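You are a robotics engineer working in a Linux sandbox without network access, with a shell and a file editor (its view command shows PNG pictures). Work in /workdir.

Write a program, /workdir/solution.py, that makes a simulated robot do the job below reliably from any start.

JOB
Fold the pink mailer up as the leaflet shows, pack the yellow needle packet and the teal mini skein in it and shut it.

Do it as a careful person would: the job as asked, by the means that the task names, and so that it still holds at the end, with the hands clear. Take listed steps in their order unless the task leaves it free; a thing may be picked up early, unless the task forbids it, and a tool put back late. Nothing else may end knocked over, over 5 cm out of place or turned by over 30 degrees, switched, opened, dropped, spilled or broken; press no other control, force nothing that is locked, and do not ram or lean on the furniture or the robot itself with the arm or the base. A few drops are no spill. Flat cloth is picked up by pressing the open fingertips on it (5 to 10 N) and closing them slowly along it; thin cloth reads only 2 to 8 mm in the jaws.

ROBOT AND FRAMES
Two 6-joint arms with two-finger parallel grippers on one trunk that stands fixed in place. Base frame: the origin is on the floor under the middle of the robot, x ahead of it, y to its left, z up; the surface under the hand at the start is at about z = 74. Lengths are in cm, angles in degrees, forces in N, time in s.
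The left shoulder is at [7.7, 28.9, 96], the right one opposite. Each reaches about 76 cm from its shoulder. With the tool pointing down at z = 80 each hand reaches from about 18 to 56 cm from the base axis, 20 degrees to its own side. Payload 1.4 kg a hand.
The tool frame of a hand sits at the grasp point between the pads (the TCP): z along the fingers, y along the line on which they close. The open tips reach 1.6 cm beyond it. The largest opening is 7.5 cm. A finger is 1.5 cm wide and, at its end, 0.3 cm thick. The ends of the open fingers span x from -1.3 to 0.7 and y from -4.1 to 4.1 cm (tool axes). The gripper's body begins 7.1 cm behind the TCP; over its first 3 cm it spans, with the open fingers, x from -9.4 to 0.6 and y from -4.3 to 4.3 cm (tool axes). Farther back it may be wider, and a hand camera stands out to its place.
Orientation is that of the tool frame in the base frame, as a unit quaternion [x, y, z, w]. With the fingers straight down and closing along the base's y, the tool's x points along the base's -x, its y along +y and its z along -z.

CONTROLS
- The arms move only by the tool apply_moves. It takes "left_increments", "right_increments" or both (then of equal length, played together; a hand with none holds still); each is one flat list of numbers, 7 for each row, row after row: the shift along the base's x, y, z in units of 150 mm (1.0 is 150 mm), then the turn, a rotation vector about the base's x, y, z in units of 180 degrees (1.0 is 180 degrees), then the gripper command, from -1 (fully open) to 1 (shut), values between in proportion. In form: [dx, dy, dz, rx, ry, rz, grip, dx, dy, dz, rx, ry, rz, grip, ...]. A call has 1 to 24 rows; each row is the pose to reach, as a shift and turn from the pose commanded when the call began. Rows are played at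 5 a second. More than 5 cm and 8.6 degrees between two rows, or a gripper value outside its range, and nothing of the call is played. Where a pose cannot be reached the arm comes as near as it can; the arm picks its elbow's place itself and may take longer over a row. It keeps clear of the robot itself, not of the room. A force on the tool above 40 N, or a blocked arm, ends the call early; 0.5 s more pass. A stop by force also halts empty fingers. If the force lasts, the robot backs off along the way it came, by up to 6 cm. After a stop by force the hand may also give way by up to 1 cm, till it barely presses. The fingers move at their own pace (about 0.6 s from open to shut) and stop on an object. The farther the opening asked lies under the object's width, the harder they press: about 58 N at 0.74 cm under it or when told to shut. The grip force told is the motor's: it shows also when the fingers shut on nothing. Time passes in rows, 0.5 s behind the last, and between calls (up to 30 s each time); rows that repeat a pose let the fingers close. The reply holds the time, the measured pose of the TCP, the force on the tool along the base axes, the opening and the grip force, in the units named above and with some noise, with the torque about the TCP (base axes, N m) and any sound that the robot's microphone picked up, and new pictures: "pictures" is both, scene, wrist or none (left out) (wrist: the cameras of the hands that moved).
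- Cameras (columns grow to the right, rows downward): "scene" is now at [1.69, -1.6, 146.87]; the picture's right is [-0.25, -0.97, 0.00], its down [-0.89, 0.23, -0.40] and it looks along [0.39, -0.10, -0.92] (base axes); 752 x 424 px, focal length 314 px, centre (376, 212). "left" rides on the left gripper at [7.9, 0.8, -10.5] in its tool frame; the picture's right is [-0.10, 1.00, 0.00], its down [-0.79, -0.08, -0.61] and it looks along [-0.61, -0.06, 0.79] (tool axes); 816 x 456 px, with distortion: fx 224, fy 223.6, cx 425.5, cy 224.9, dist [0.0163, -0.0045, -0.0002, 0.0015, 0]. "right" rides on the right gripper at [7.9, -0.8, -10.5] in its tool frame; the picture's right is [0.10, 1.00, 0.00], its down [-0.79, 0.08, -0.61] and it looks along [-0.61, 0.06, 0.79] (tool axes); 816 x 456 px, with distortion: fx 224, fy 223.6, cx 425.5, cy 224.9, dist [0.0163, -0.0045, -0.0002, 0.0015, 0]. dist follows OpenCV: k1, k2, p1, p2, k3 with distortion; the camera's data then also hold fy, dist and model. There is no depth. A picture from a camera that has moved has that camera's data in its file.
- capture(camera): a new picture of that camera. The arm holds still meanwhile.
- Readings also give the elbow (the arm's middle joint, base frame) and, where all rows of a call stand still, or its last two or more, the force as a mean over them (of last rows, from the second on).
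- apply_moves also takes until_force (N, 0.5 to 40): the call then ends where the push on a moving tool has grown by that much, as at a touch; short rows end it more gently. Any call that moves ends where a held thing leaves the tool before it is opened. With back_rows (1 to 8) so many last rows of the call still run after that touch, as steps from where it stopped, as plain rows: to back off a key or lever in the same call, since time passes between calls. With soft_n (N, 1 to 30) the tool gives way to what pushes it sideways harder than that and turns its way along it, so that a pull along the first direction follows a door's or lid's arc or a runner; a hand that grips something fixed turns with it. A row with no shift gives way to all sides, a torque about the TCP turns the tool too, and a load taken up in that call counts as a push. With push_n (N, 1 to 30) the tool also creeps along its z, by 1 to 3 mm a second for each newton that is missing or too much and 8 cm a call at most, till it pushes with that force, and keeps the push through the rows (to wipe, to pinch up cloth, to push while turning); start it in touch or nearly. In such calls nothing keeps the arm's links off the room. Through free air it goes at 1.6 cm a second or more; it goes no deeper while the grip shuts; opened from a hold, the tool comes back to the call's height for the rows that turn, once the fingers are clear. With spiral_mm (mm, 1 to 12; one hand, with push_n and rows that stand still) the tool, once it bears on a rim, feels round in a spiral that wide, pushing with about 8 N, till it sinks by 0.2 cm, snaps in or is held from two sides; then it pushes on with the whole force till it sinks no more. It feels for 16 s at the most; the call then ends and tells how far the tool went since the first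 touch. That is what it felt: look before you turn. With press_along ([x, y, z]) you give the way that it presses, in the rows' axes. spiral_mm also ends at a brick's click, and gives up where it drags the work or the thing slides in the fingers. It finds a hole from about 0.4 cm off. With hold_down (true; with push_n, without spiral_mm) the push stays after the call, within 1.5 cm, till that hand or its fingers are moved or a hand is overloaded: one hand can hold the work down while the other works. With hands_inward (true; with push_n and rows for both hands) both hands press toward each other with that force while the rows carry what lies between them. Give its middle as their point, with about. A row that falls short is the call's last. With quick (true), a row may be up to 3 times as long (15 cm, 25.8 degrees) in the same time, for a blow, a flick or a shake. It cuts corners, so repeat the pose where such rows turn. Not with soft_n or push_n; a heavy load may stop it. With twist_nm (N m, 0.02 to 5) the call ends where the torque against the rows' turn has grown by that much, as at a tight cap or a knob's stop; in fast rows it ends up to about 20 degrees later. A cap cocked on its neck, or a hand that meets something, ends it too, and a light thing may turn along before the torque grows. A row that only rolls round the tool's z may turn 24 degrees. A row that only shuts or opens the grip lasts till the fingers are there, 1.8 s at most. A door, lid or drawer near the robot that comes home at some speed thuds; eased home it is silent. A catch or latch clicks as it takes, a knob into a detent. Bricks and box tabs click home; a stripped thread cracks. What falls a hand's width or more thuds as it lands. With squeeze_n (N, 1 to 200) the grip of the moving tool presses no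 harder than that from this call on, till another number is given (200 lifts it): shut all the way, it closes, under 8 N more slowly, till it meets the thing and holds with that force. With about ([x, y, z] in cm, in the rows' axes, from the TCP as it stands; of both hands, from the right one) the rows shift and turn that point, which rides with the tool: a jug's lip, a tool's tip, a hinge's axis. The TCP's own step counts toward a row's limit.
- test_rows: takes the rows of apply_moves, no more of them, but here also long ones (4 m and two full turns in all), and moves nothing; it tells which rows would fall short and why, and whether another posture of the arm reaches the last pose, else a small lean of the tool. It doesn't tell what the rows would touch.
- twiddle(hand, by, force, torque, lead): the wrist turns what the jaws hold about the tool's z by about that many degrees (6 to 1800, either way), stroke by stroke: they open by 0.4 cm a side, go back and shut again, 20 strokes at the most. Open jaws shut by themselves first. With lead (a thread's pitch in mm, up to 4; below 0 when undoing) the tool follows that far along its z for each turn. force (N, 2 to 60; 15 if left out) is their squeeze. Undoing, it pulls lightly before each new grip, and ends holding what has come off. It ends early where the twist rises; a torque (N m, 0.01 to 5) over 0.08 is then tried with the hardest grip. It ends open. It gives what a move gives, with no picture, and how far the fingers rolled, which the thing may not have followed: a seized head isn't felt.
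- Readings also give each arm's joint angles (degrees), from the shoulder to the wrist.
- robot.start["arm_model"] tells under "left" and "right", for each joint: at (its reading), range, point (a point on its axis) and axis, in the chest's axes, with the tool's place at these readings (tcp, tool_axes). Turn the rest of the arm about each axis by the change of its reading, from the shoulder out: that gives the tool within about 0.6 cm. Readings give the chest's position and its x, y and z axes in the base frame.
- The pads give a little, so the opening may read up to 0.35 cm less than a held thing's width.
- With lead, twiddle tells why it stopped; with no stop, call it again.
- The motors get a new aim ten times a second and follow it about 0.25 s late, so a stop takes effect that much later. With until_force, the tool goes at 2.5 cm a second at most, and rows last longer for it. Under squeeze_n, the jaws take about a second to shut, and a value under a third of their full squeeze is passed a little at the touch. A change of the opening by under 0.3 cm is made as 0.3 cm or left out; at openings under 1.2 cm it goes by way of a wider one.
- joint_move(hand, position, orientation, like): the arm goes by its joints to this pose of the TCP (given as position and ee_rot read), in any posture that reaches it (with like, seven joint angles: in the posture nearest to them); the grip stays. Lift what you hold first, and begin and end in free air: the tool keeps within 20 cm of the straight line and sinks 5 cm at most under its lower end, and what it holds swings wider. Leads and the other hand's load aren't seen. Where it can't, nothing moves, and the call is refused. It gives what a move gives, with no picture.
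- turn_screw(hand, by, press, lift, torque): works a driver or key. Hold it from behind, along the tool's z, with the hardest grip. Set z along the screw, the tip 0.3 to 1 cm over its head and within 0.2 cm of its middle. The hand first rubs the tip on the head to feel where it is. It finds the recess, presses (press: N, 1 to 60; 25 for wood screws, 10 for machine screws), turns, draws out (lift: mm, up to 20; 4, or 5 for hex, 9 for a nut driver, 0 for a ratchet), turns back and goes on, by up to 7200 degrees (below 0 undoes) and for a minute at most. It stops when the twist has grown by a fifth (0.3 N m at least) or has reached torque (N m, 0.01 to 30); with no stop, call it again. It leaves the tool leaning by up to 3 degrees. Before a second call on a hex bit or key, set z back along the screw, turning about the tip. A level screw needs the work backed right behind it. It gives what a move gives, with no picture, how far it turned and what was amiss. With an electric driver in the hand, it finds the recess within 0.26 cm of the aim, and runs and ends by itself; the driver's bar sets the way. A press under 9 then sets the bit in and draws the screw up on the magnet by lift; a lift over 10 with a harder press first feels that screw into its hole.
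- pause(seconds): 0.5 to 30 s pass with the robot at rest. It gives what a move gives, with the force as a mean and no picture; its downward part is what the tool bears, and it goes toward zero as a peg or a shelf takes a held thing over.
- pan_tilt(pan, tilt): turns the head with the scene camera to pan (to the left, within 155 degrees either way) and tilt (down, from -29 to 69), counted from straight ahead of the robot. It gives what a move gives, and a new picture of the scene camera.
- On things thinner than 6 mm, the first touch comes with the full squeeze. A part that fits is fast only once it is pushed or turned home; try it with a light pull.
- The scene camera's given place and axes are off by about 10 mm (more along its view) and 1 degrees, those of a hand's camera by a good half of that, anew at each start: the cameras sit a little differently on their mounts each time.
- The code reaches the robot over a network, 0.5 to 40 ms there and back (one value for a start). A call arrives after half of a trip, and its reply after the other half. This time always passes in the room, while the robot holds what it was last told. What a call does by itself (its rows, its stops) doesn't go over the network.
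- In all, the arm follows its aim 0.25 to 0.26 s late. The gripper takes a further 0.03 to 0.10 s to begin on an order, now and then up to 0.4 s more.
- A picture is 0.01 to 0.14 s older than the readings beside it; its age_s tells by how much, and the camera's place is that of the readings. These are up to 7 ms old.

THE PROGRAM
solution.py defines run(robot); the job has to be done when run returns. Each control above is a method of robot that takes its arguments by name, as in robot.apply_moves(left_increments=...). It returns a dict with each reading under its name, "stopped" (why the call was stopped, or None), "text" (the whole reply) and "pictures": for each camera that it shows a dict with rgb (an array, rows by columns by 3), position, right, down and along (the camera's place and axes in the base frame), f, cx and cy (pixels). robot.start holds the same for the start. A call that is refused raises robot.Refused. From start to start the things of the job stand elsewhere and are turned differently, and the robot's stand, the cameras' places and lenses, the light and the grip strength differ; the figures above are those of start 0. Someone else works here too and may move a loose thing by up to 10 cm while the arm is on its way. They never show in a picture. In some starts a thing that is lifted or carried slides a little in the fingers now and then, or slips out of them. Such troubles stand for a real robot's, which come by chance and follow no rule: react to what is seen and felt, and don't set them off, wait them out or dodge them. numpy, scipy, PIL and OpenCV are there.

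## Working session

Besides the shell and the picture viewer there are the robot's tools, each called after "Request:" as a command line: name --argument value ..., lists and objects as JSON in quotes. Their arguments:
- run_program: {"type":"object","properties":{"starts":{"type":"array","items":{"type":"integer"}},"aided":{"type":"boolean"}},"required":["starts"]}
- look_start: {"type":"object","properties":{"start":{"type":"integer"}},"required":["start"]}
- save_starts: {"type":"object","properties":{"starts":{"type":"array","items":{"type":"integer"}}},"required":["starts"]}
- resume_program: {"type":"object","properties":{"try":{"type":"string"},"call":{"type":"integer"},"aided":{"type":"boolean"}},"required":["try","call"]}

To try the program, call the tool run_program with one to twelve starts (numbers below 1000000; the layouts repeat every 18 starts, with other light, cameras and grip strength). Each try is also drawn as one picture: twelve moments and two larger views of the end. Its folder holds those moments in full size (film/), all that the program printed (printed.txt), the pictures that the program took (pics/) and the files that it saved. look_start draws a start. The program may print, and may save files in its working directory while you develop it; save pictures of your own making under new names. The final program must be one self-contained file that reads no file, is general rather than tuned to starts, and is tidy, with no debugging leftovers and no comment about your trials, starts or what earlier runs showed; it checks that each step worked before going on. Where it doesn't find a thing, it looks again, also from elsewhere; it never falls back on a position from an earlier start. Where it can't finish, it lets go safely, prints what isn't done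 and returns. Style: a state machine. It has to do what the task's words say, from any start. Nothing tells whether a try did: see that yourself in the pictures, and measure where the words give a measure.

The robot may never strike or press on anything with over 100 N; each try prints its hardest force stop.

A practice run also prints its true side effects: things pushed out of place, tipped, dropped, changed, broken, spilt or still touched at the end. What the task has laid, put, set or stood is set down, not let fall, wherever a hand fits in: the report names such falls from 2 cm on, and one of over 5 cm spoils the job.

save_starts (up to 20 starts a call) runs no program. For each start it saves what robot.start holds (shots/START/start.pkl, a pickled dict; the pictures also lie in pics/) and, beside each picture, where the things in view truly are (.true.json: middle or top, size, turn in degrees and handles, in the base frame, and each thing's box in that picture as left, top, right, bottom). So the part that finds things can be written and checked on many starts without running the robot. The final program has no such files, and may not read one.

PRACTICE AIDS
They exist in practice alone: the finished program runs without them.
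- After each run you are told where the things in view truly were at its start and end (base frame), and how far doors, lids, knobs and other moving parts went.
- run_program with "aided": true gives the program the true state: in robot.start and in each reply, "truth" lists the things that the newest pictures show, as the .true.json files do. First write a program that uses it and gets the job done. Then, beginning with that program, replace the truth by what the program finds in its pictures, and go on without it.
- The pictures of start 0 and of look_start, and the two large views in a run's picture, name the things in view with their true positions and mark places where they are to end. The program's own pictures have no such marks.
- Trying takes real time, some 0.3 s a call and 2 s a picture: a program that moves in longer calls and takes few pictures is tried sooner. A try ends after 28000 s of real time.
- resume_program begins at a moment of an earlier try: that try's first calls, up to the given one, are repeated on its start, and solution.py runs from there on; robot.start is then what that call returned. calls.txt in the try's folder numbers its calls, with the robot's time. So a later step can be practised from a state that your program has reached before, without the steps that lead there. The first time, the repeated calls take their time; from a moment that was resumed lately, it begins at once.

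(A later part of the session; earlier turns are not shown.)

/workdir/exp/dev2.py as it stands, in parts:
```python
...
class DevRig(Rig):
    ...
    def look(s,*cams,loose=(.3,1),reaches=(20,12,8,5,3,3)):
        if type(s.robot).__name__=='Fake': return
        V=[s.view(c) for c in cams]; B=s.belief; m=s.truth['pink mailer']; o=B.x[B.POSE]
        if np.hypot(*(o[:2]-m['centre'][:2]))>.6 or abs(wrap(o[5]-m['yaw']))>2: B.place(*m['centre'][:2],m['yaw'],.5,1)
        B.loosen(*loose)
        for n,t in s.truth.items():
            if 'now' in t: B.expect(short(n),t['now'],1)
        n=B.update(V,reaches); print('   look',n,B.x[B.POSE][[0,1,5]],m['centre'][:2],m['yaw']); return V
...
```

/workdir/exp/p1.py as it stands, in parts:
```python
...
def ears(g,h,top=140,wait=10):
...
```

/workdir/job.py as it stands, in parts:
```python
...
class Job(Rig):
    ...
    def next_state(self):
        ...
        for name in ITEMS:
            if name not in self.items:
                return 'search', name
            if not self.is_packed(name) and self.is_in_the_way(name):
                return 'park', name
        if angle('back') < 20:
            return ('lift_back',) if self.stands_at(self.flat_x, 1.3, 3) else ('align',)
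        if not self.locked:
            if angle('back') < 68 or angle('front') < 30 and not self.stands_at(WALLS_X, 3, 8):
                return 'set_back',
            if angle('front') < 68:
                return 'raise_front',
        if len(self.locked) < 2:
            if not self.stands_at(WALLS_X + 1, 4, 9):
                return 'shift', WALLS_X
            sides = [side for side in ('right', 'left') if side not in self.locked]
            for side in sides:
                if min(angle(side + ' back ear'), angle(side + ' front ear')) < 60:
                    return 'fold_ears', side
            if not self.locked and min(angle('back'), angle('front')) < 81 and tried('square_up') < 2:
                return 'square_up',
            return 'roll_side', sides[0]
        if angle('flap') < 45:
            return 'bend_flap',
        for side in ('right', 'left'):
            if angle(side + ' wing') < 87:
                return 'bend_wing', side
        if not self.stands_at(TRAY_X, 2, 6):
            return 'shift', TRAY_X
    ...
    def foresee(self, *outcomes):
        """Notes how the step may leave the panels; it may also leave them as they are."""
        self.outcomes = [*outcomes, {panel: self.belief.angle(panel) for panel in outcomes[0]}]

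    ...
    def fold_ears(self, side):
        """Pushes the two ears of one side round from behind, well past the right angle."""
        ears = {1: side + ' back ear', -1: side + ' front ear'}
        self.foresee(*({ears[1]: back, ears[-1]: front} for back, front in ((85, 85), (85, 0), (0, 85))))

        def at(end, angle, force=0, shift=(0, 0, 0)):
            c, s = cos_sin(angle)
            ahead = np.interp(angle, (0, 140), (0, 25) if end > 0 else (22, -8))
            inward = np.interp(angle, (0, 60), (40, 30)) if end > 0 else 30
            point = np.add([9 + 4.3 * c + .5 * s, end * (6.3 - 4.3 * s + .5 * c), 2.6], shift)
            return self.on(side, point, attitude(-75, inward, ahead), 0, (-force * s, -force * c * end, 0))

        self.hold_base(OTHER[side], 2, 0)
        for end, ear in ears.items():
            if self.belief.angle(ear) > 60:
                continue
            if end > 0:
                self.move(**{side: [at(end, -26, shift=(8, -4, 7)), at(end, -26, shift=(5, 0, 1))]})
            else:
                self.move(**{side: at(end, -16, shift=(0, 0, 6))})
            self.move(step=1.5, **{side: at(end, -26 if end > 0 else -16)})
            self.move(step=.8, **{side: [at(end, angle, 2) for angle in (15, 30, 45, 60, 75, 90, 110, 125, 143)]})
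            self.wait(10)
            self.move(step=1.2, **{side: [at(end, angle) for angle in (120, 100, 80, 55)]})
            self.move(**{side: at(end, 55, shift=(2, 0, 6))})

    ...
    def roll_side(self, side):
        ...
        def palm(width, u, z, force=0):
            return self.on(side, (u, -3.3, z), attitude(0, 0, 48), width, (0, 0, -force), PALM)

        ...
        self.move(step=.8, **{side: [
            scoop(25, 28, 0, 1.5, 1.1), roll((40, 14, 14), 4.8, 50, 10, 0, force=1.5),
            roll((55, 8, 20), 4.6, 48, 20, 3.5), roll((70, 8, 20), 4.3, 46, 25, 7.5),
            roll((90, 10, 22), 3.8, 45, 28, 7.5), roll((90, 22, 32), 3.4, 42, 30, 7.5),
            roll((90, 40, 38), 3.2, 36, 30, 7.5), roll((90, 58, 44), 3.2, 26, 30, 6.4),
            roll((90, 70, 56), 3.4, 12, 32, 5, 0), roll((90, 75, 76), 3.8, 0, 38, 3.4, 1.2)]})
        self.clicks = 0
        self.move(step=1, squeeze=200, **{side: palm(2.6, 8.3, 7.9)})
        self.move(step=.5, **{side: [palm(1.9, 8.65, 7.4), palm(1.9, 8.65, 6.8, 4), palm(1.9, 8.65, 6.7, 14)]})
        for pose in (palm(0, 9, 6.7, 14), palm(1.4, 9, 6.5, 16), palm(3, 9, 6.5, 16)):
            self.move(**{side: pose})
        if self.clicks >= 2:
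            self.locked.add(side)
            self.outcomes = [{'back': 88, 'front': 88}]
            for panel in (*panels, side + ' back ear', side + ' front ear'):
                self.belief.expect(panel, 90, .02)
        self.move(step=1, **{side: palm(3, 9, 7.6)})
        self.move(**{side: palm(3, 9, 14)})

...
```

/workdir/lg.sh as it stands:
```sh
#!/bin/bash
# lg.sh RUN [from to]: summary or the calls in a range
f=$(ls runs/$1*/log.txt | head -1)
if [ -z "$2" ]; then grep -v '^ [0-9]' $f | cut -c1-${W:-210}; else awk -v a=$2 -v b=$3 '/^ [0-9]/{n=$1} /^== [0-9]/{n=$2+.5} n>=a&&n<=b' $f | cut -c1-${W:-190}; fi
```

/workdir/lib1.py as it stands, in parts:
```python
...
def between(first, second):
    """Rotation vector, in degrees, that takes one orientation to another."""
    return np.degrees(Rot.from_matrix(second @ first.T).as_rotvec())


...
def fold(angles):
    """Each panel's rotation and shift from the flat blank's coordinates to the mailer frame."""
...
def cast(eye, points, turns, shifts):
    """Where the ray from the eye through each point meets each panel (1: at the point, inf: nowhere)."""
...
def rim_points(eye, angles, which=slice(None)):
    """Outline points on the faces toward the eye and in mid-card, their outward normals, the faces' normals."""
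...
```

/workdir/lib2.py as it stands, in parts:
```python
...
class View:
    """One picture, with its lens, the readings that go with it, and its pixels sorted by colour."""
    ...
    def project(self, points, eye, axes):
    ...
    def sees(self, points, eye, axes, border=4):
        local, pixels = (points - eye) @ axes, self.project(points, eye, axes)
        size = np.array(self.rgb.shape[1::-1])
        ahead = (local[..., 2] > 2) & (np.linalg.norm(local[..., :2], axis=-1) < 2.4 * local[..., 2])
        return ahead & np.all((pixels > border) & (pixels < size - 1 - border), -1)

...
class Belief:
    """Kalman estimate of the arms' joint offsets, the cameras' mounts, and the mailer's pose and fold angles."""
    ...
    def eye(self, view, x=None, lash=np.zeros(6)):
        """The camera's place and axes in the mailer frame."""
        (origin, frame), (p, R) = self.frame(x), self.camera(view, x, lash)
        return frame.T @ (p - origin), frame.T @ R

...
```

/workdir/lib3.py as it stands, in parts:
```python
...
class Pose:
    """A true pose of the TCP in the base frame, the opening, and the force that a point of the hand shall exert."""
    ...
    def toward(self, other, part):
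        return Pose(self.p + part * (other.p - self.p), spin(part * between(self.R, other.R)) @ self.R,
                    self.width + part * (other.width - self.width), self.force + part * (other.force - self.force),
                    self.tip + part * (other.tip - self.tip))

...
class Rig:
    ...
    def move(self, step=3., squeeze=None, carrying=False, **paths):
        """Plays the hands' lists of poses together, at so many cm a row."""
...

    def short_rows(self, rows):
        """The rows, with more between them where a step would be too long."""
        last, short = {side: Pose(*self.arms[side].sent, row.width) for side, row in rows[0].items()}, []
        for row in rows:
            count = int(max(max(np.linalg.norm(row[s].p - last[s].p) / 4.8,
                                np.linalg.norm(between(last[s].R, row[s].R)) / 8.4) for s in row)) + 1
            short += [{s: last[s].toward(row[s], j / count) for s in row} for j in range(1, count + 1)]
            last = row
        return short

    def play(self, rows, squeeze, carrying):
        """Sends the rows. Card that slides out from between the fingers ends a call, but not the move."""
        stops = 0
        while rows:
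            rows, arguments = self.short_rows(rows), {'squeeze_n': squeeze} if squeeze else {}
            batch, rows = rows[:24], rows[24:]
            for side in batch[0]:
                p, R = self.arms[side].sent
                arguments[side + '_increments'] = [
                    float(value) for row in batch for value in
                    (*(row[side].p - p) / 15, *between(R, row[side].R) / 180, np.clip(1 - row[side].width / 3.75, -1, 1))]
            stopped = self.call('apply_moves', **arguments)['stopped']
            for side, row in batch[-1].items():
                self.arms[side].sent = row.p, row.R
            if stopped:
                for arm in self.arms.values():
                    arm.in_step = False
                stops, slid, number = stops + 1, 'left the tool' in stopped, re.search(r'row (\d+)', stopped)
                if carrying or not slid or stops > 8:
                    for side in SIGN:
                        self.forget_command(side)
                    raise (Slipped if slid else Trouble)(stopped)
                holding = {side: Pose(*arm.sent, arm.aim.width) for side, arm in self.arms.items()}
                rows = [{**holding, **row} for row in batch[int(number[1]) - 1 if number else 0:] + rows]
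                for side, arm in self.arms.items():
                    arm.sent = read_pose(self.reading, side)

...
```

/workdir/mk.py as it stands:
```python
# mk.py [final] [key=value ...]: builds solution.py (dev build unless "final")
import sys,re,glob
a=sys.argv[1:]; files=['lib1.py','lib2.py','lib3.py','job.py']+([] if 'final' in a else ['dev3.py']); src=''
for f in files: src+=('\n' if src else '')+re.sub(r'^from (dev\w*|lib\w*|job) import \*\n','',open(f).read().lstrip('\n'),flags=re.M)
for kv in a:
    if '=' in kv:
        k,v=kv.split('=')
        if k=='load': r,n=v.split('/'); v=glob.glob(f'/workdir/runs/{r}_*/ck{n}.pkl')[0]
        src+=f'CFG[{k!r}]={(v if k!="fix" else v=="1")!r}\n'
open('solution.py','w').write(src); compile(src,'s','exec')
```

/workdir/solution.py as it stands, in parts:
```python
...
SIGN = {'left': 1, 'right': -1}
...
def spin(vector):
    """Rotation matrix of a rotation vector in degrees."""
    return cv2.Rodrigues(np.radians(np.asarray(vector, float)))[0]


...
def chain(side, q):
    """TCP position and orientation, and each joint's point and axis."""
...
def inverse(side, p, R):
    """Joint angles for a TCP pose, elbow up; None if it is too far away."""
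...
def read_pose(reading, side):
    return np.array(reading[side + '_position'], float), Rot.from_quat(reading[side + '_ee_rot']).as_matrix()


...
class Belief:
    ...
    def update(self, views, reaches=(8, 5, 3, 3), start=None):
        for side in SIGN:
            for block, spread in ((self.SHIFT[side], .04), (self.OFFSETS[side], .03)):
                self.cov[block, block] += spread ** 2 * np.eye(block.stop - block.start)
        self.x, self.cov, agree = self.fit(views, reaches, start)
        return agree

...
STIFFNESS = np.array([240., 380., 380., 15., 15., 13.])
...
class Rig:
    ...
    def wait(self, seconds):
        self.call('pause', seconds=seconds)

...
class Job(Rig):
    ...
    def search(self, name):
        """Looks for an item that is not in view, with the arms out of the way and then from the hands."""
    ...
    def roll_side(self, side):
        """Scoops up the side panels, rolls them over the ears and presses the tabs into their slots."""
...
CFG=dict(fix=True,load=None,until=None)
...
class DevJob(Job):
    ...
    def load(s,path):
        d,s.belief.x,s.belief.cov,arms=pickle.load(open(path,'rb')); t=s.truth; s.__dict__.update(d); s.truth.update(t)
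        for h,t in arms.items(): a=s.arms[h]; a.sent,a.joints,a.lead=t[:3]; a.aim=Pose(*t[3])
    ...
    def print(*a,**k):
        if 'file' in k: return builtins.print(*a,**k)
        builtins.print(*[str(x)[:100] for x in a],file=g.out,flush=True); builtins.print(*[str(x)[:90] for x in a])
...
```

Request:
resume_program --try "052_start6" --call 114 --aided true

```text
start 6: the program ran to its end; ended at 772 s after 275 calls; force stops 5, the hardest at 44 N; side effects: none; picture: runs/055_start6/film.png
truly, at the start (base frame, cm): pink mailer middle [42.3, -0.2, 74.1], turned -72.0 degrees; yellow needle packet middle [32.3, -41.0, 74.8], turned -42.0 degrees; pink mailer inside top [42.7, -0.1, 74.3], turned -72.0 degrees; teal mini skein middle [47.6, 26.1, 75.7], turned -33.0 degrees; pink mailer left front ear middle [30.3, 8.1, 74.1], turned to -0.0 degrees (shut 90.0, open 0.0); pink mailer right front ear middle [37.4, -14.0, 74.1], turned to -0.0 degrees (shut 90.0, open 0.0); pink mailer left outer wall middle [38.5, 11.7, 74.1], turned to -0.0 degrees (shut 90.0, open 0.0); pink mailer left wall top middle [37.4, 15.0, 74.1], turned to 0.0 degrees (shut 90.0, open 0.0); pink mailer left inner wall middle [36.4, 18.3, 74.1], turned to 0.0 degrees (shut 90.0, open 0.0); pink mailer front wall middle [33.8, -3.0, 74.1], turned to 0.0 degrees (shut 90.0, open 0.0); pink mailer right outer wall middle [46.2, -12.1, 74.1], turned to -0.0 degrees (shut 90.0, open 0.0); pink mailer right wall top middle [47.3, -15.4, 74.1], turned to 0.0 degrees (shut 90.0, open 0.0); pink mailer right inner wall middle [48.3, -18.7, 74.1], turned to 0.0 degrees (shut 90.0, open 0.0); pink mailer left back ear middle [47.3, 13.6, 74.1], turned to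 0.0 degrees (shut 90.0, open 0.0); pink mailer back wall middle [51.0, 2.6, 74.1], turned to -0.0 degrees (shut 90.0, open 0.0); pink mailer right back ear middle [54.4, -8.5, 74.1], turned to 0.0 degrees (shut 90.0, open 0.0)
truly, at the end (base frame, cm): pink mailer middle [44.3, 0.1, 74.1], turned -90.0 degrees; yellow needle packet middle [32.3, -41.0, 74.8], turned -42.0 degrees; pink mailer inside top [44.7, 0.1, 74.3], turned -90.0 degrees; teal mini skein middle [35.0, 36.5, 75.7], turned 3.0 degrees; pink mailer right inner wall middle [44.3, -13.7, 79.2], turned to 6.7 degrees (shut 90.0, open 0.0); pink mailer right wall top middle [44.3, -15.2, 76.1], turned to 95.8 degrees (shut 90.0, open 0.0); pink mailer left front ear middle [40.8, 9.3, 77.4], turned to 84.4 degrees (shut 90.0, open 0.0); pink mailer right front ear middle [40.7, -9.2, 77.4], turned to 84.3 degrees (shut 90.0, open 0.0); pink mailer left inner wall middle [44.3, 19.5, 74.2], turned to 0.0 degrees (shut 90.0, open 0.0); pink mailer left wall top middle [44.3, 16.0, 74.2], turned to 0.1 degrees (shut 90.0, open 0.0); pink mailer right lid wing middle [52.7, -10.3, 86.0], turned to 21.6 degrees (shut 90.0, open 0.0); pink mailer right outer wall middle [44.3, -12.3, 75.0], turned to 15.2 degrees (shut 90.0, open 0.0); pink mailer left lid wing middle [53.6, 10.6, 85.8], turned to 0.0 degrees (shut 90.0, open 0.0); pink mailer left outer wall middle [44.3, 12.6, 74.2], turned to 0.2 degrees (shut 90.0, open 0.0); pink mailer left back ear middle [48.5, 9.4, 77.8], turned to 82.4 degrees (shut 90.0, open 0.0); pink mailer right back ear middle [48.5, -9.1, 77.8], turned to 86.1 degrees (shut 90.0, open 0.0)
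truly, parts that move: pink mailer left front ear turns from 90 (shut) to 0 (open) degrees: -0 at the start, -16 to 143.2 on the way, 84.4 at the end; pink mailer right front ear turns from 90 (shut) to 0 (open) degrees: -0 at the start, -16 to 143.3 on the way, 84.3 at the end; pink mailer left outer wall turns from 90 (shut) to 0 (open) degrees: -0 at the start, -0.8 to 1 on the way, 0.2 at the end; pink mailer left wall top turns from 90 (shut) to 0 (open) degrees: 0 at the start, 0 to 0.4 on the way, 0.1 at the end; pink mailer left inner wall turns from 90 (shut) to 0 (open) degrees: 0 at the start, 0 to 0.1 on the way, 0 at the end; pink mailer front wall turns from 90 (shut) to 0 (open) degrees: 0 at the start, 0 to 142.1 on the way, 85.2 at the end; pink mailer right outer wall turns from 90 (shut) to 0 (open) degrees: -0 at the start, -3.4 to 90.4 on the way, 15.2 at the end; pink mailer right wall top turns from 90 (shut) to 0 (open) degrees: 0 at the start, -1 to 162 on the way, 95.8 at the end
roll_side right was cut short: stopped in row 1 (right hand): the force on the tool passed its limit at 42 N (the reading
roll_side right was cut short: stopped in row 4 (right hand): the force on the tool passed its limit at 42 N (the reading
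roll_side right was cut short: stopped in row 4 (right hand): the force on the tool passed its limit at 42 N (the reading
roll_side right was cut short: stopped in row 6 (right hand): the force on the tool passed its limit at 44 N (the reading
roll_side right was cut short: stopped in row 1 (left hand): the force on the tool passed its limit at 40 N (the readings
Not done: gave up at the step roll_side right
```

```bash
cd /workdir && ./lg.sh 055 | head -24; n=$(grep -m1 "roll_side" runs/055_start6/log.txt | awk '{print $2}'); ./lg.sh 055 $n $((n+27))
```

```text
== 114 raise_front [ 44.7   0.1 -91. ] front=1 back=82 lid=1 RFE=1 RT=1 RW=22 LBE=-1 t=188
 glance err[-0. 0.1 -0.2] 
 review err[0.2 0.1 0.3] RFE=0/-4 LFE=0/-4
== 143 fold_ears right [ 44.9  -0.1 -90. ] front=85 back=76 RFE=-4 RT=1 RW=22 LFE=-4 LBE=-1 t=265
 BAD review err[0.1 0.1 0.3] front=85/76 RBE=89/86 LFE=0/-4
== 165 fold_ears left [ 45.   -0.1 -90. ] front=76 back=72 lid=-1 RFE=85 RBE=86 RW=22 LFE=-4 LBE=-1 t=325
 review err[0.1 0.1 0.2] front=73/76 RBE=89/86 LBE=90/86
== 187 square_up [ 45.   -0.1 -90. ] front=76 back=72 lid=-1 RFE=85 RBE=86 RW=22 LFE=84 LBE=86 t=386
 review err[0.2 0.1 0.1] RBE=89/86 LBE=89/86
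== 199 roll_side right [ 45.1   0.  -90. ] front=85 back=82 lid=-1 RFE=85 RBE=86 RW=22 LFE=84 LBE=86 t=404
 glance err[ 0.2 -0. 0. ] RBE=89/86 LBE=89/86
roll_side right was cut short: stopped in row 1 (right hand): the force on the tool passed its limit at 42 N (the readings are from
 review err[0.2 0.1 0.1] RBE=89/86 RT=49/40 RI=46/55 LBE=89/86
== 229 square_up [ 44.8   0.1 -93. ] front=84 back=81 lid=-1 RFE=85 RBE=86 RO=51 RT=40 RI=55 RW=22 LFE=84 LBE=86 t=471
 BAD review err[ 0.1 0.1 -0.1] front=86/80 back=81/86 RBE=90/86 RO=50/34 RT=49/89 RI=46/7 LFE=84/39 LBE=89/82
== 241 fold_ears left [ 47.1   1.1 -91. ] front=80 back=86 lid=-1 RFE=85 RBE=86 RO=34 RT=89 RI=7 RW=22 LFE=39 LBE=82 t=488
 BAD review err[0.2 0.1 0.1] front=80/75 RBE=89/86 LFE=37/85 LBE=87/82
== 257 roll_side right [ 47.1   1.1 -91. ] front=75 back=82 RFE=85 RBE=86 RO=34 RT=89 RI=7 RW=22 LFE=85 LBE=82 t=527
 glance err[0.2 0.1 0.1] front=80/75 RBE=89/86 LBE=87/82
roll_side right was cut short: stopped in row 4 (right hand): the force on the tool passed its limit at 42 N (the readings are from
 BAD review err[0.2 0.2 0. ] front=79/72 RFE=85/68 RBE=89/86 RT=28/71 RI=42/-6 LBE=86/82
== 286 roll_side right [ 48.5   3.5 -93. ] front=72 back=79 RFE=68 RBE=86 RO=34 RT=71 RI=-6 RW=22 LFE=85 LBE=82 t=591
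 glance err[ 0.3 0.1 -0. ] RFE=85/68 RBE=89/86 LBE=85/82
roll_side right was cut short: stopped in row 4 (right hand): the force on the tool passed its limit at 42 N (the readings are from
== 199 roll_side right [ 45.1   0.  -90. ] front=85 back=82 lid=-1 RFE=85 RBE=86 RW=22 LFE=84 LBE=86 t=404
 200 pinch_up:11 R[16. -2.6 2.3] e[0.2 -0.6 -0.4] f[1 -1 0] w7.5 
 glance err[ 0.2 -0. 0. ] RBE=89/86 LBE=89/86
 203 pinch_up:13 R[16.1 -2.3 0.2] e[0.3 -0.3 -0. ] f[-5 -7 26] w7.5 
 204 pinch_up:14 R[16.4 -2.9 -0.3] e[0.6 -0.9 -0.5] f[4 -2 25] w6.5 [45.1 -0.4 -90. ] 
 205 pinch_up:15 R[16.3 -2.4 0. ] e[0.4 -0.4 -0.2] f[1 0 21] w6.1 RI=34 
 206 pinch_up:16 
 207 pinch_up:18 R[17.1 -2.1 0.7] e[1.2 -0.1 0.5] f[1 -2 7] w7.4 RT=-1 RI=16 
 208 pinch_up:19 R[16. -1.4 4.4] e[0.2 0.6 0.2] f[-1 -1 0] w7.5 
 209 roll_side:23 R[23.6 -0.2 4.4] e[0.4 0.3 -0.4] f[-1 -2 0] w0.0 
 210 hold_base:3 L[-2.9 -0.1 2.2] e[0.1 -0.1 0.2] f[-1 -2 0] w0.0 back=81 
 211 hold_base:5 L[-3.1 -0.4 0.2] e[-0.1 -0.4 -0. ] f[-4 -2 17] w0.0 
 212 feel_table:2 R[23.6 0.1 0.2] e[0.4 0.6 -0.6] f[1 1 0] w0.0 
 213 roll_side:26 R[20.2 -0.7 5.2] e[-0.2 -0.2 0.1] f[2 2 -1] w0.0 RO=12 RT=7 RI=26 
 214 roll_side:27 R[6.9 -0.6 6.4] e[0.4 -1.8 2.9] f[0 -1 2] w6.7 RFE=90 RBE=90 RO=90 RT=42 RI=49 
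 215 roll_side:27 R[6.6 0.7 3.1] e[0.1 -0.5 -0.3] f[-1 -2 2] w3.4 RO=88 RT=71 RI=78 
 216 roll_side:34 R[8.6 -3.9 7.4] e[0.3 -0.6 -0.5] f[2 -3 4] w2.6 RO=89 RT=67 RI=97 
 217 roll_side:35 R[8.8 -3.5 7.2] e[0.2 -0.2 0.5] f[3 -7 14] w1.8 [45.4 -0.3 -88. ] RBE=92 RO=90 RT=73 RI=99 stopped in row 8 (right hand): the held thing left the tool; the comma
 218 roll_side:35 L[-2.9 -0.1 0.4] e[0.1 -0.1 0.2] f[-2 -1 9] w0.0 R[8.8 -3.5 7.2] e[0.2 -0.2 0.5] f[3 -7 13] w1.8 stopped in row 1 (right hand): the force on the tool passed its limit 
roll_side right was cut short: stopped in row 1 (right hand): the force on the tool passed its limit at 42 N (the readings are from
 219 back_off:6 R[8.9 -0.7 7.5] e[0.1 -0.1 -0.5] f[-1 1 0] w3.3 [44.8 0.1 -93. ] back=81 RFE=86 RBE=86 RO=62 RT=47 RI=66 
 220 withdraw:5 R[19.3 -4.4 13.3] e[0.3 0.6 -0.7] f[0 -2 0] w7.5 RT=40 RI=55 
 221 withdraw:5 L[-3.1 -1.1 3.6] e[-0.1 -0.1 -0.4] f[1 2 -1] w0.0 
 222 withdraw:5 L[-8. -0.6 10.9] e[-0. 0.4 -0.1] f[0 0 0] w0.0 
 223 withdraw:5 L[-19.2 -5.1 13.7] e[-0.2 -0.1 -0.3] f[1 2 -1] w7.4 RO=51 
 224 get_in_step:5 
 225 get_in_step:5 
 review err[0.2 0.1 0.1] RBE=89/86 RT=49/40 RI=46/55 LBE=89/86
```

```bash
cd /workdir && python3 mk.py load=055/199 && cat >> solution.py <<'EOF'
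def run(robot):
    g=DevJob(robot); g.load(CFG['load'])
    def rep(t,ref):
        for h in SIGN:
            p,R=read_pose(g.reading,h); q=inverse(h,p,R); _,_,pts,ax=chain(h,q)
            tau=np.cross(ax,p-pts)@g.reading[h+'_force']/100+ax@g.reading[h+'_wrist_torque']
            print(t,h[0],'read-ref',p-ref[h][0],'dq',inverse(h,*ref[h])-q,'tau/K',-np.degrees(tau/STIFFNESS),'f',g.reading[h+'_force'])
    class Stop(Exception): pass
    call=g.call; ref={}
    def spy(control,**a):
        before={h:g.arms[h].sent for h in SIGN}; old=g.reading
        r=call(control,**a)
        if r.get('stopped'):
            print(r['stopped']); ref.update(before); k=int(re.search(r'row (\d+)',r['stopped'])[1]); row=np.reshape(a['right_increments'],(-1,7))[k-1]
            g.reading=old; rep('before',before); g.reading=r
            ref['right']=before['right'][0]+15*row[:3],spin(180*row[3:6])@before['right'][1]; raise Stop
        return r
    g.call=spy
    try: g.roll_side('right')
    except Stop:
        g.call=call; rep('stop',ref); now={h:read_pose(g.reading,h) for h in SIGN}; g.wait(2); rep('pause',ref)
        z=lambda d,w:[float(x) for k in range(1,9) for x in (0,0,d*k/8/15,0,0,0,1-w/3.75)]
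        g.call('apply_moves',left_increments=z(0,0),right_increments=z(0,1.9)); rep('zero',ref)
        g.call('apply_moves',left_increments=z(4,0),right_increments=z(8,3.5)); g.wait(1)
        rep('free',{h:(now[h][0]+[0,0,d],now[h][1]) for h,d in (('left',4),('right',8))})
EOF
```

```text
(no output)
```

Request:
resume_program --try "055_start6" --call 199 --aided true

```text
start 6: the program ran to its end; ended at 463 s after 22 calls; force stops 0; side effects: kit box right side is still touched; kit box right inner is still touched; picture: runs/056_start6/film.png
truly, at the start (base frame, cm): pink mailer middle [42.3, -0.2, 74.1], turned -72.0 degrees; yellow needle packet middle [32.3, -41.0, 74.8], turned -42.0 degrees; pink mailer inside top [42.7, -0.1, 74.3], turned -72.0 degrees; teal mini skein middle [47.6, 26.1, 75.7], turned -33.0 degrees; pink mailer left front ear middle [30.3, 8.1, 74.1], turned to -0.0 degrees (shut 90.0, open 0.0); pink mailer right front ear middle [37.4, -14.0, 74.1], turned to -0.0 degrees (shut 90.0, open 0.0); pink mailer left outer wall middle [38.5, 11.7, 74.1], turned to -0.0 degrees (shut 90.0, open 0.0); pink mailer left wall top middle [37.4, 15.0, 74.1], turned to 0.0 degrees (shut 90.0, open 0.0); pink mailer left inner wall middle [36.4, 18.3, 74.1], turned to 0.0 degrees (shut 90.0, open 0.0); pink mailer front wall middle [33.8, -3.0, 74.1], turned to 0.0 degrees (shut 90.0, open 0.0); pink mailer right outer wall middle [46.2, -12.1, 74.1], turned to -0.0 degrees (shut 90.0, open 0.0); pink mailer right wall top middle [47.3, -15.4, 74.1], turned to 0.0 degrees (shut 90.0, open 0.0); pink mailer right inner wall middle [48.3, -18.7, 74.1], turned to 0.0 degrees (shut 90.0, open 0.0); pink mailer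 left back ear middle [47.3, 13.6, 74.1], turned to 0.0 degrees (shut 90.0, open 0.0); pink mailer back wall middle [51.0, 2.6, 74.1], turned to -0.0 degrees (shut 90.0, open 0.0); pink mailer right back ear middle [54.4, -8.5, 74.1], turned to 0.0 degrees (shut 90.0, open 0.0)
truly, at the end (base frame, cm): pink mailer middle [45.1, -1.8, 78.5], turned -90.0 degrees; yellow needle packet middle [32.3, -41.0, 74.8], turned -42.0 degrees; pink mailer inside top [45.5, -1.7, 78.7], turned -90.0 degrees; teal mini skein middle [35.0, 36.5, 75.7], turned 3.0 degrees; pink mailer right inner wall middle [45.2, -7.8, 84.2], turned to 89.8 degrees (shut 90.0, open 0.0); pink mailer right outer wall middle [45.2, -10.3, 83.7], turned to 87.7 degrees (shut 90.0, open 0.0); pink mailer right back ear middle [48.9, -9.8, 83.8], turned to 89.1 degrees (shut 90.0, open 0.0); pink mailer right wall top middle [45.2, -9.3, 86.9], turned to 56.4 degrees (shut 90.0, open 0.0); pink mailer right front ear middle [41.6, -9.8, 83.7], turned to 89.2 degrees (shut 90.0, open 0.0); pink mailer left front ear middle [41.5, 8.0, 79.6], turned to 83.9 degrees (shut 90.0, open 0.0); pink mailer left back ear middle [48.8, 8.0, 79.7], turned to 85.5 degrees (shut 90.0, open 0.0); pink mailer left outer wall middle [45.1, 10.5, 75.8], turned to 2.3 degrees (shut 90.0, open 0.0); pink mailer front wall middle [38.9, -1.1, 81.5], turned to 84.3 degrees (shut 90.0, open 0.0); pink mailer back wall middle [51.5, -1.0, 81.6], turned to 82.1 degrees (shut 90.0, open 0.0); pink mailer right lid wing middle [52.0, -9.1, 92.6], turned to 21.8 degrees (shut 90.0, open 0.0); pink mailer left wall top middle [45.0, 13.9, 75.2], turned to 1.1 degrees (shut 90.0, open 0.0)
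truly, parts that move: pink mailer left front ear turns from 90 (shut) to 0 (open) degrees: -0 at the start, -16 to 141.8 on the way, 83.9 at the end; pink mailer right front ear turns from 90 (shut) to 0 (open) degrees: -0 at the start, -16 to 143.3 on the way, 89.2 at the end; pink mailer left outer wall turns from 90 (shut) to 0 (open) degrees: -0 at the start, -0.2 to 2.3 on the way, 2.3 at the end; pink mailer left wall top turns from 90 (shut) to 0 (open) degrees: 0 at the start, 0 to 1.1 on the way, 1.1 at the end; pink mailer left inner wall turns from 90 (shut) to 0 (open) degrees: 0 at the start, 0 to 0 on the way, -0 at the end; pink mailer front wall turns from 90 (shut) to 0 (open) degrees: 0 at the start, 0 to 142.1 on the way, 84.3 at the end; pink mailer right outer wall turns from 90 (shut) to 0 (open) degrees: -0 at the start, -0.2 to 90.4 on the way, 87.7 at the end; pink mailer right wall top turns from 90 (shut) to 0 (open) degrees: 0 at the start, -0.9 to 73 on the way, 56.4 at the end
stopped in row 3 (right hand): the held thing left the tool; the commanded pose is now the measured one
before l read-ref [ 0.8 -1.2  1.4] dq [ 0.   0.9  0.8  1.1  2.4 -0.4] tau/K [ 0.1  0.9  0.4  0.6  2.4 -0.4] f [-2.3, 2.3, 14.6]
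before r read-ref [-0.7 -0.  -0.5] dq [-0.1 -0.1  0.6 -3.   0.9 -0.8] tau/K [-0.1  0.1 -0.  -0.6  0.3 -0.2] f [-2.0, -0.2, 1.6]
stop l read-ref [ 0.9 -1.3  1.6] dq [ 0.1  1.1  1.   1.1  2.7 -0.4] tau/K [ 0.1  0.5  0.2 -0.   0.8 -0.2] f [-1.2, 2.0, 7.8]
stop r read-ref [-0.1 -0.1  0.7] dq [-0.1  1.2  0.8 -3.  -0.5 -0.4] tau/K [-0.   0.2 -0.  -1.1 -0.4  0.2] f [-2.9, -1.5, 4.2]
pause l read-ref [ 0.9 -1.3  1.6] dq [ 0.1  1.1  1.   1.1  2.7 -0.5] tau/K [-0.1  0.3  0.1  0.   1.4 -0.1] f [-1.4, 0.2, 5.2]
pause r read-ref [-0.1 -0.1  0.7] dq [-0.1  1.2  0.8 -3.  -0.5 -0.4] tau/K [-0.   0.1  0.   0.2  0.1  0.1] f [-0.7, -0.5, 2.8]
zero l read-ref [ 0.9 -1.3  1.6] dq [ 0.1  1.1  1.   1.1  2.7 -0.5] tau/K [ 0.1  0.3  0.1  0.2  0.2 -0.1] f [-0.4, 1.4, 4.4]
zero r read-ref [-0.1 -0.1  0.7] dq [-0.1  1.2  0.8 -3.  -0.5 -0.4] tau/K [-0.1  0.1 -0.1 -1.4  0.4  0.1] f [-2.6, -0.6, 2.1]
free l read-ref [-0.2  0.1 -0.5] dq [-0.  -0.4 -0.6  0.8  0.1  0. ] tau/K [ 0.  -0.1 -0.  -0.1 -0.2  0.1] f [0.3, 0.1, -1.4]
free r read-ref [-0.1  0.  -0.4] dq [-0.1 -0.5 -0.2  0.3 -0.2 -0. ] tau/K [ 0.  -0.1 -0.1 -0.8  0.2  0.1] f [-0.3, -0.3, -1.1]
```

```bash
cd /workdir; grep -n "def side3" -A28 exp/p1.py | cut -c1-230 | tail -14; for r in 043 044; do echo $r; tail -n 14 runs/${r}_start6/printed.txt | cut -c1-200; done
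```

```text
170-    a=(t['yaw']+90+25*s)%180-90-25*s; P=lambda xy,a,z,w:Pose(A([*xy,TABLE+z])-R(a)@TIP,R(a),w); c=t['centre'][:2]
171-    g.move(**{h:P(c,a,9,6.5)}); g.move(step=1.5,**{h:P(c,a,.9,6.5)}); g.move(squeeze=squeeze,**{h:P(c,a,.9,0)}); print('   grip',g.reading[h+'_grip_width'],g.reading[h+'_gripper_force'])
172-    g.move(step=2,**{h:[P(c,a,5,0),P(to,yaw,5,0)]}); g.move(step=1,**{h:P(to,yaw,1,0)}); g.move(squeeze=200,**{h:P(to,yaw,1,6.5)}); g.move(**{h:P(to,yaw,10,6.5)})
173-HINGE=A([0,5.9,6.455])
174-def flap_grip(g,h,lam,phi,w,out=0,f=0,inw=55):
175-    T=turn(0,lam+phi); R=T@attitude(90,inw,0)
176-    return g.on(h,HINGE+turn(0,lam)@[0,0,11.43]+T@[5,0,1.6]-out*R[:,2],R,w,(0,0,-f))
177-def bend_flap(g,h,top=115,back=-35):
178-    lam=g.belief.angle('back')+g.belief.angle('lid')-90
179-    g.move(**{h:[g.on(h,(19,2,20),attitude(60,35,0),3.5),flap_grip(g,h,lam,0,3.5,6)]}); g.lg('beside flap')
180-    g.move(step=1.5,**{h:flap_grip(g,h,lam,0,3.5)}); g.move(squeeze=200,**{h:flap_grip(g,h,lam,0,0)}); g.lg('flap gripped')
181-    for a in (40,80,top):
182-        g.move(step=1.5,**{h:[flap_grip(g,h,back*x/top,x,0) for x in (a-30,a-15,a)]}); g.lg(f'f{a}',ang=dict(flap=a,lid=back))
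183-    g.call('pause',seconds=3)
043
   SAYS 225 right joints allow a turn about the tool's z of: [100.0, -140.0]
225 shut [9.02 1.89 1.01] [-2.2, -0.3, 23.8] 0.9 53.7 90.3 70.1 110.0 [8.68 0.28]
226  [9.02 1.89 1.01] [-2.3, -0.4, 22.6] 0.9 54.5 90.3 70.2 109.8 [8.67 0.28]
   SAYS 227 right joints allow a turn about the tool's z of: [100.0, -140.0]
   SAYS 227 heard: click, click
227 1.3 [8.9  1.89 0.93] [0.8, 1.0, 21.5] 1.3 0.1 90.0 79.8 99.4 [8.55 0.17]
   SAYS 228 right joints allow a turn about the tool's z of: [100.0, -140.0]
228 3 [9.01 1.86 0.84] [0.5, -0.5, 21.5] 2.98 0.4 89.9 84.7 95.7 [8.68 0.11]
   SAYS 229 right joints allow a turn about the tool's z of: [100.0, -140.0]
229 free [9.03 2.44 2.2 ] [0.6, 1.6, -0.6] 2.98 0.1 89.5 86.5 92.8 [8.55 0.09]
   SAYS 230 right joints allow a turn about the tool's z of: [100.0, -140.0]
   look 81 [ 45.23  -0.42 -87.62] [45.2, -0.3] -88.0
231 up L [-19.5  -6.2  14. ] [0 0 0] R [7.8 0.6 9.9] [-1  0 -1] [45.2, -0.3, 74.1] -88.0 0 back=88 front=88 LBE=83 LFE=84 LI=1 LO=-1 LT=1 lid=-1 RBE=89 RFE=90 RI=93 RW=13 RO=90 RT=86
saved 231
044
266 r90/70/56 L [-10.8  -0.2   3.8] [-1 -1  3] R [ 2.9 -0.4  0.3] [ 1 -1 17] [45.8, -0.3, 74.1] -85.0 0 back=88 front=88 LBE=89 LFE=89 LI=56 LO=87 LT=71 lid=-4 RBE=90 RFE=90 RI=93 RW=13 RO=90 RT=86
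267 r90/75/76 L [-10.1   0.6   3.1] [ 1 -2  1] R [ 2.9 -0.4  0.3] [ 3 -2 16] [45.8, -0.3, 74.1] -85.0 0 back=88 front=88 LBE=89 LFE=89 LI=70 LO=88 LT=82 lid=-4 RBE=90 RFE=90 RI=93 RW=13 RO=90 RT=86
saved 267
268 tilted L [-8.4  2.5  1.7] [ 1 -2  1] R [ 2.9 -0.4  0.3] [ 3 -2 17] [45.8, -0.2, 74.1] -85.0 0 back=88 front=88 LBE=89 LFE=89 LI=74 LO=89 LT=90 lid=-4 RBE=90 RFE=90 RI=93 RW=13 RO=90 RT=86
   STOP 269 stopped in row 3 (left hand): the held thing left the tool; the commanded pose is now the measured one
269 pressed L [-8.6  3.   1.8] [-2 -5  8] R [ 2.8 -0.2  0.5] [ 3 -1  8] [46.0, -0.2, 74.1] -86.0 0 back=88 front=88 LBE=90 LFE=90 LI=98 LO=90 LT=73 lid=-4 RBE=90 RFE=90 RI=93 RW=13 RO=90 RT=86
270 shut L [-9.2  2.8  1. ] [ 0 -6 31] R [ 2.8 -0.1  0.5] [ 2 -2  5] [46.0, -0.3, 74.2] -86.0 0 back=87 front=88 LBE=90 LFE=90 LI=106 LO=90 LT=74 lid=-4 RBE=90 RFE=90 RI=93 RW=13 RO=90 RT=86
   SAYS 271 heard: click, click
271 1.4 L [-9.   2.9  0.9] [-2 -9 29] R [ 2.8 -0.2  0.5] [0 1 2] [46.0, -0.2, 74.1] -87.0 0 back=88 front=89 LBE=90 LFE=90 LI=89 LO=90 LT=90 lid=-4 RBE=90 RFE=90 RI=93 RW=13 RO=90 RT=86
272 3 L [-8.4  3.2  1.2] [ 1 -8 29] R [ 2.7 -0.2  0.6] [ 1 -1  3] [46.1, -0.1, 74.2] -88.0 0 back=88 front=89 LBE=90 LFE=90 LI=88 LO=90 LT=91 lid=-4 RBE=90 RFE=90 RI=93 RW=13 RO=90 RT=86
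274 up L [-19.2  -4.3  13.9] [ 0 -1 -1] R [ 2.7 -0.2  0.6] [ 0 -1  3] [46.1, -0.1, 74.1] -87.0 0 back=88 front=89 LBE=90 LFE=90 LI=88 LO=90 LT=91 lid=-5 RBE=90 RFE=90 RI=93 RW=13 RO=90 RT=86
   look 344 [ 46.62  -0.44 -85.06] [46.5, -0.4] -85.0
279 end L [-19.8  -5.6  13.9] [ 1 -1  0] R [18.5 -8.  13.7] [ 0  0 -2] [46.5, -0.4, 74.1] -85.0 0 back=89 front=89 LBE=90 LFE=90 LI=88 LO=90 LT=91 lid=-2 RBE=90 RFE=90 RI=93 RW=13 RO=90 RT=86
saved 279
```

```bash
cd /workdir && cat > pp.py <<'EOF'
# helpers for offline work on a run's data.pkl
import pickle,glob,json,os
from job import *
np.set_printoptions(precision=1,suppress=True,linewidth=200)
class Run:
    def __init__(s,name):
        s.dir=glob.glob(f'runs/{name}*')[0]; s.__dict__.update(pickle.load(open(s.dir+'/data.pkl','rb'))); s.files=None
    def rgb(s,k):
        if s.files is None:
            f=s.dir+'/keys.pkl'
            if not os.path.exists(f): pickle.dump({int(cv2.imread(p)[::7,::7].sum()):p for p in glob.glob(s.dir+'/pics/*.png')},open(f,'wb'))
            s.files=pickle.load(open(f,'rb'))
        return cv2.imread(s.files[s.shots[k]['key']])[...,::-1].copy()
    def view(s,k):
        h=s.shots[k]; return View(h['camera'],dict(h['pic'],rgb=s.rgb(k)),h['reading'],s.looks[-1]['gains'][h['camera']])
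    def belief(s,look,truth=False):
        B=Belief(); B.x,B.cov=look['x'].copy(),look['cov'].copy()
        if truth: B.x=look['after'].copy(); B.x[B.ANGLES]=s.shots[look['last']-1]['tang']
        return B
def overlay(view,B,scale=1,draw=True):
    im=cv2.resize(view.rgb,None,fx=scale,fy=scale,interpolation=cv2.INTER_CUBIC); eye,axes=B.eye(view); A=B.x[B.ANGLES]
    pts,mid,out,face=rim_points(eye,A); vis=cast(eye,pts,*fold(A)).min(0)>.985; px=view.project(pts,eye,axes)
    if draw:
        for p in px[vis&view.sees(pts,eye,axes)]: cv2.circle(im,tuple(np.round(((p+.5)*scale-.5)*8).astype(int).tolist()),6,(0,255,0),-1,cv2.LINE_AA,3)
    return im,px
def crop(view,B,size=460,draw=True,pad=10):
    _,px=overlay(view,B); lo=np.maximum(px.min(0)-pad,0); hi=np.minimum(px.max(0)+pad,view.rgb.shape[1::-1]); sc=size/max(hi-lo)
    im=overlay(view,B,sc,draw)[0]; a,b=(lo*sc).astype(int),(hi*sc).astype(int); im=im[a[1]:b[1],a[0]:b[0]][:size,:size]
    out=np.zeros((size,size,3),'u1'); out[:im.shape[0],:im.shape[1]]=im; return out
def sheet(tiles,cols,path='v/a.png'):
    tiles=list(tiles)
    while len(tiles)%cols: tiles.append(tiles[0]*0)
    cv2.imwrite(path,np.vstack([np.hstack(tiles[i:i+cols]) for i in range(0,len(tiles),cols)])[...,::-1])
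EOF
python3 - <<'EOF'
from pp import *
r=Run('055'); L=[l for l in r.looks if l['kind']=='review']
t=[]
for l in (L[1],L[4]):
    B=r.belief(l,True)
    t+=[crop(r.view(k),B,500,False) for k in range(l['first'],l['last'])]
sheet(t,3); print([round(l['cpu'],1) for l in r.looks])
EOF
```

```text
[0.1, 0.5, 0.5, 0.5, 0.4, 0.1, 0.6, 0.5, 0.5, 0.1, 0.6, 0.1, 0.6, 0.1, 0.3, 0.6, 0.1, 0.6, 0.1, 0.4]
```

View /workdir/v/a.png

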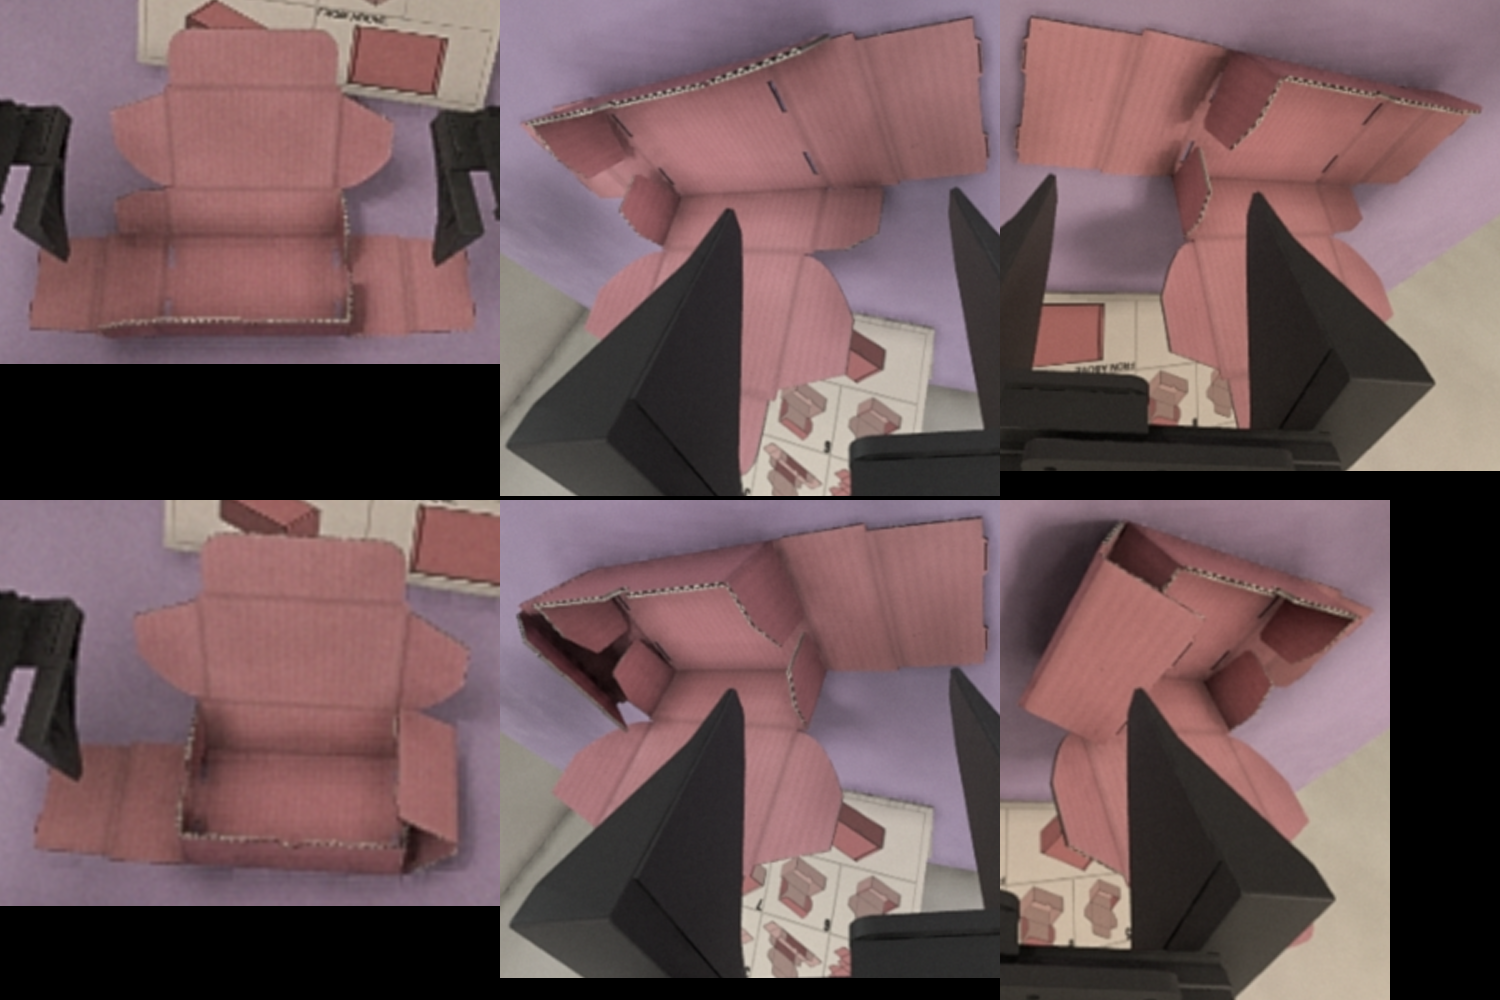

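```bash
cd /workdir && python3 - <<'EOF'
s=open('lib3.py').read()
old=s[s.index("    def short_rows"):s.index("    def play")]
new='''    def short_rows(self, rows, gently):
        """The rows, with more between them where a step would be too long."""
        last, short = {side: Pose(*self.arms[side].sent, row.width) for side, row in rows[0].items()}, []
        for row in rows:
            shift, angle = (.25, 1.2) if gently and not short else (4.8, 8.4)
            count = int(max(max(np.linalg.norm(row[s].p - last[s].p) / shift,
                                np.linalg.norm(between(last[s].R, row[s].R)) / angle) for s in row)) + 1
            short += [{s: last[s].toward(row[s], j / count) for s in row} for j in range(1, count + 1)]
            last = row
        return short

'''
s=s.replace(old,new).replace("        stops = 0\n","        stops, stopped = 0, None\n").replace("self.short_rows(rows), {","self.short_rows(rows, bool(stopped)), {")
open('lib3.py','w').write(s)
s=open('job.py').read()
old=s[s.index("        self.move(step=.5, **{side: [palm(1.9, 8.65, 7.4)"):s.index("        if self.clicks >= 2")]
new='''        self.move(step=.5, **{side: [palm(1.9, 8.65, 7.4), palm(1.9, 8.65, 7, 5)]})
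        top = 7
        for width, u, force, felt in ((1.9, 8.65, 14, 14), (0, 9, 14, 24), (1.4, 9, 16, 26), (3, 9, 16, 26)):
            top += np.clip((self.reading[side + '_force'][2] - felt) / 25, -.2, .5)
            self.move(**{side: palm(width, u, top, force)})
'''
s=s.replace(old,new)
s=s.replace("""            if not self.locked and min(angle('back'), angle('front')) < 81 and tried('square_up') < 2:
""","""            if not tried('square_up'):
""")
s=s.replace("""        self.foresee(*({ears[1]: back, ears[-1]: front} for back, front in ((85, 85), (85, 0), (0, 85))))
""","""        walls = {wall: min(self.belief.angle(wall), 76) for wall in ('front', 'back')}
        self.foresee(*({ears[1]: back, ears[-1]: front, **walls} for back, front in ((85, 85), (85, 0), (0, 85))))
""")
s=s.replace("if angle('back') < 68 or angle('front') < 30","if angle('back') < 62 or angle('front') < 30").replace("if angle('front') < 68:","if angle('front') < 62:")
open('job.py','w').write(s)
EOF
python3 mk.py load=055/199
```

```text
(no output)
```

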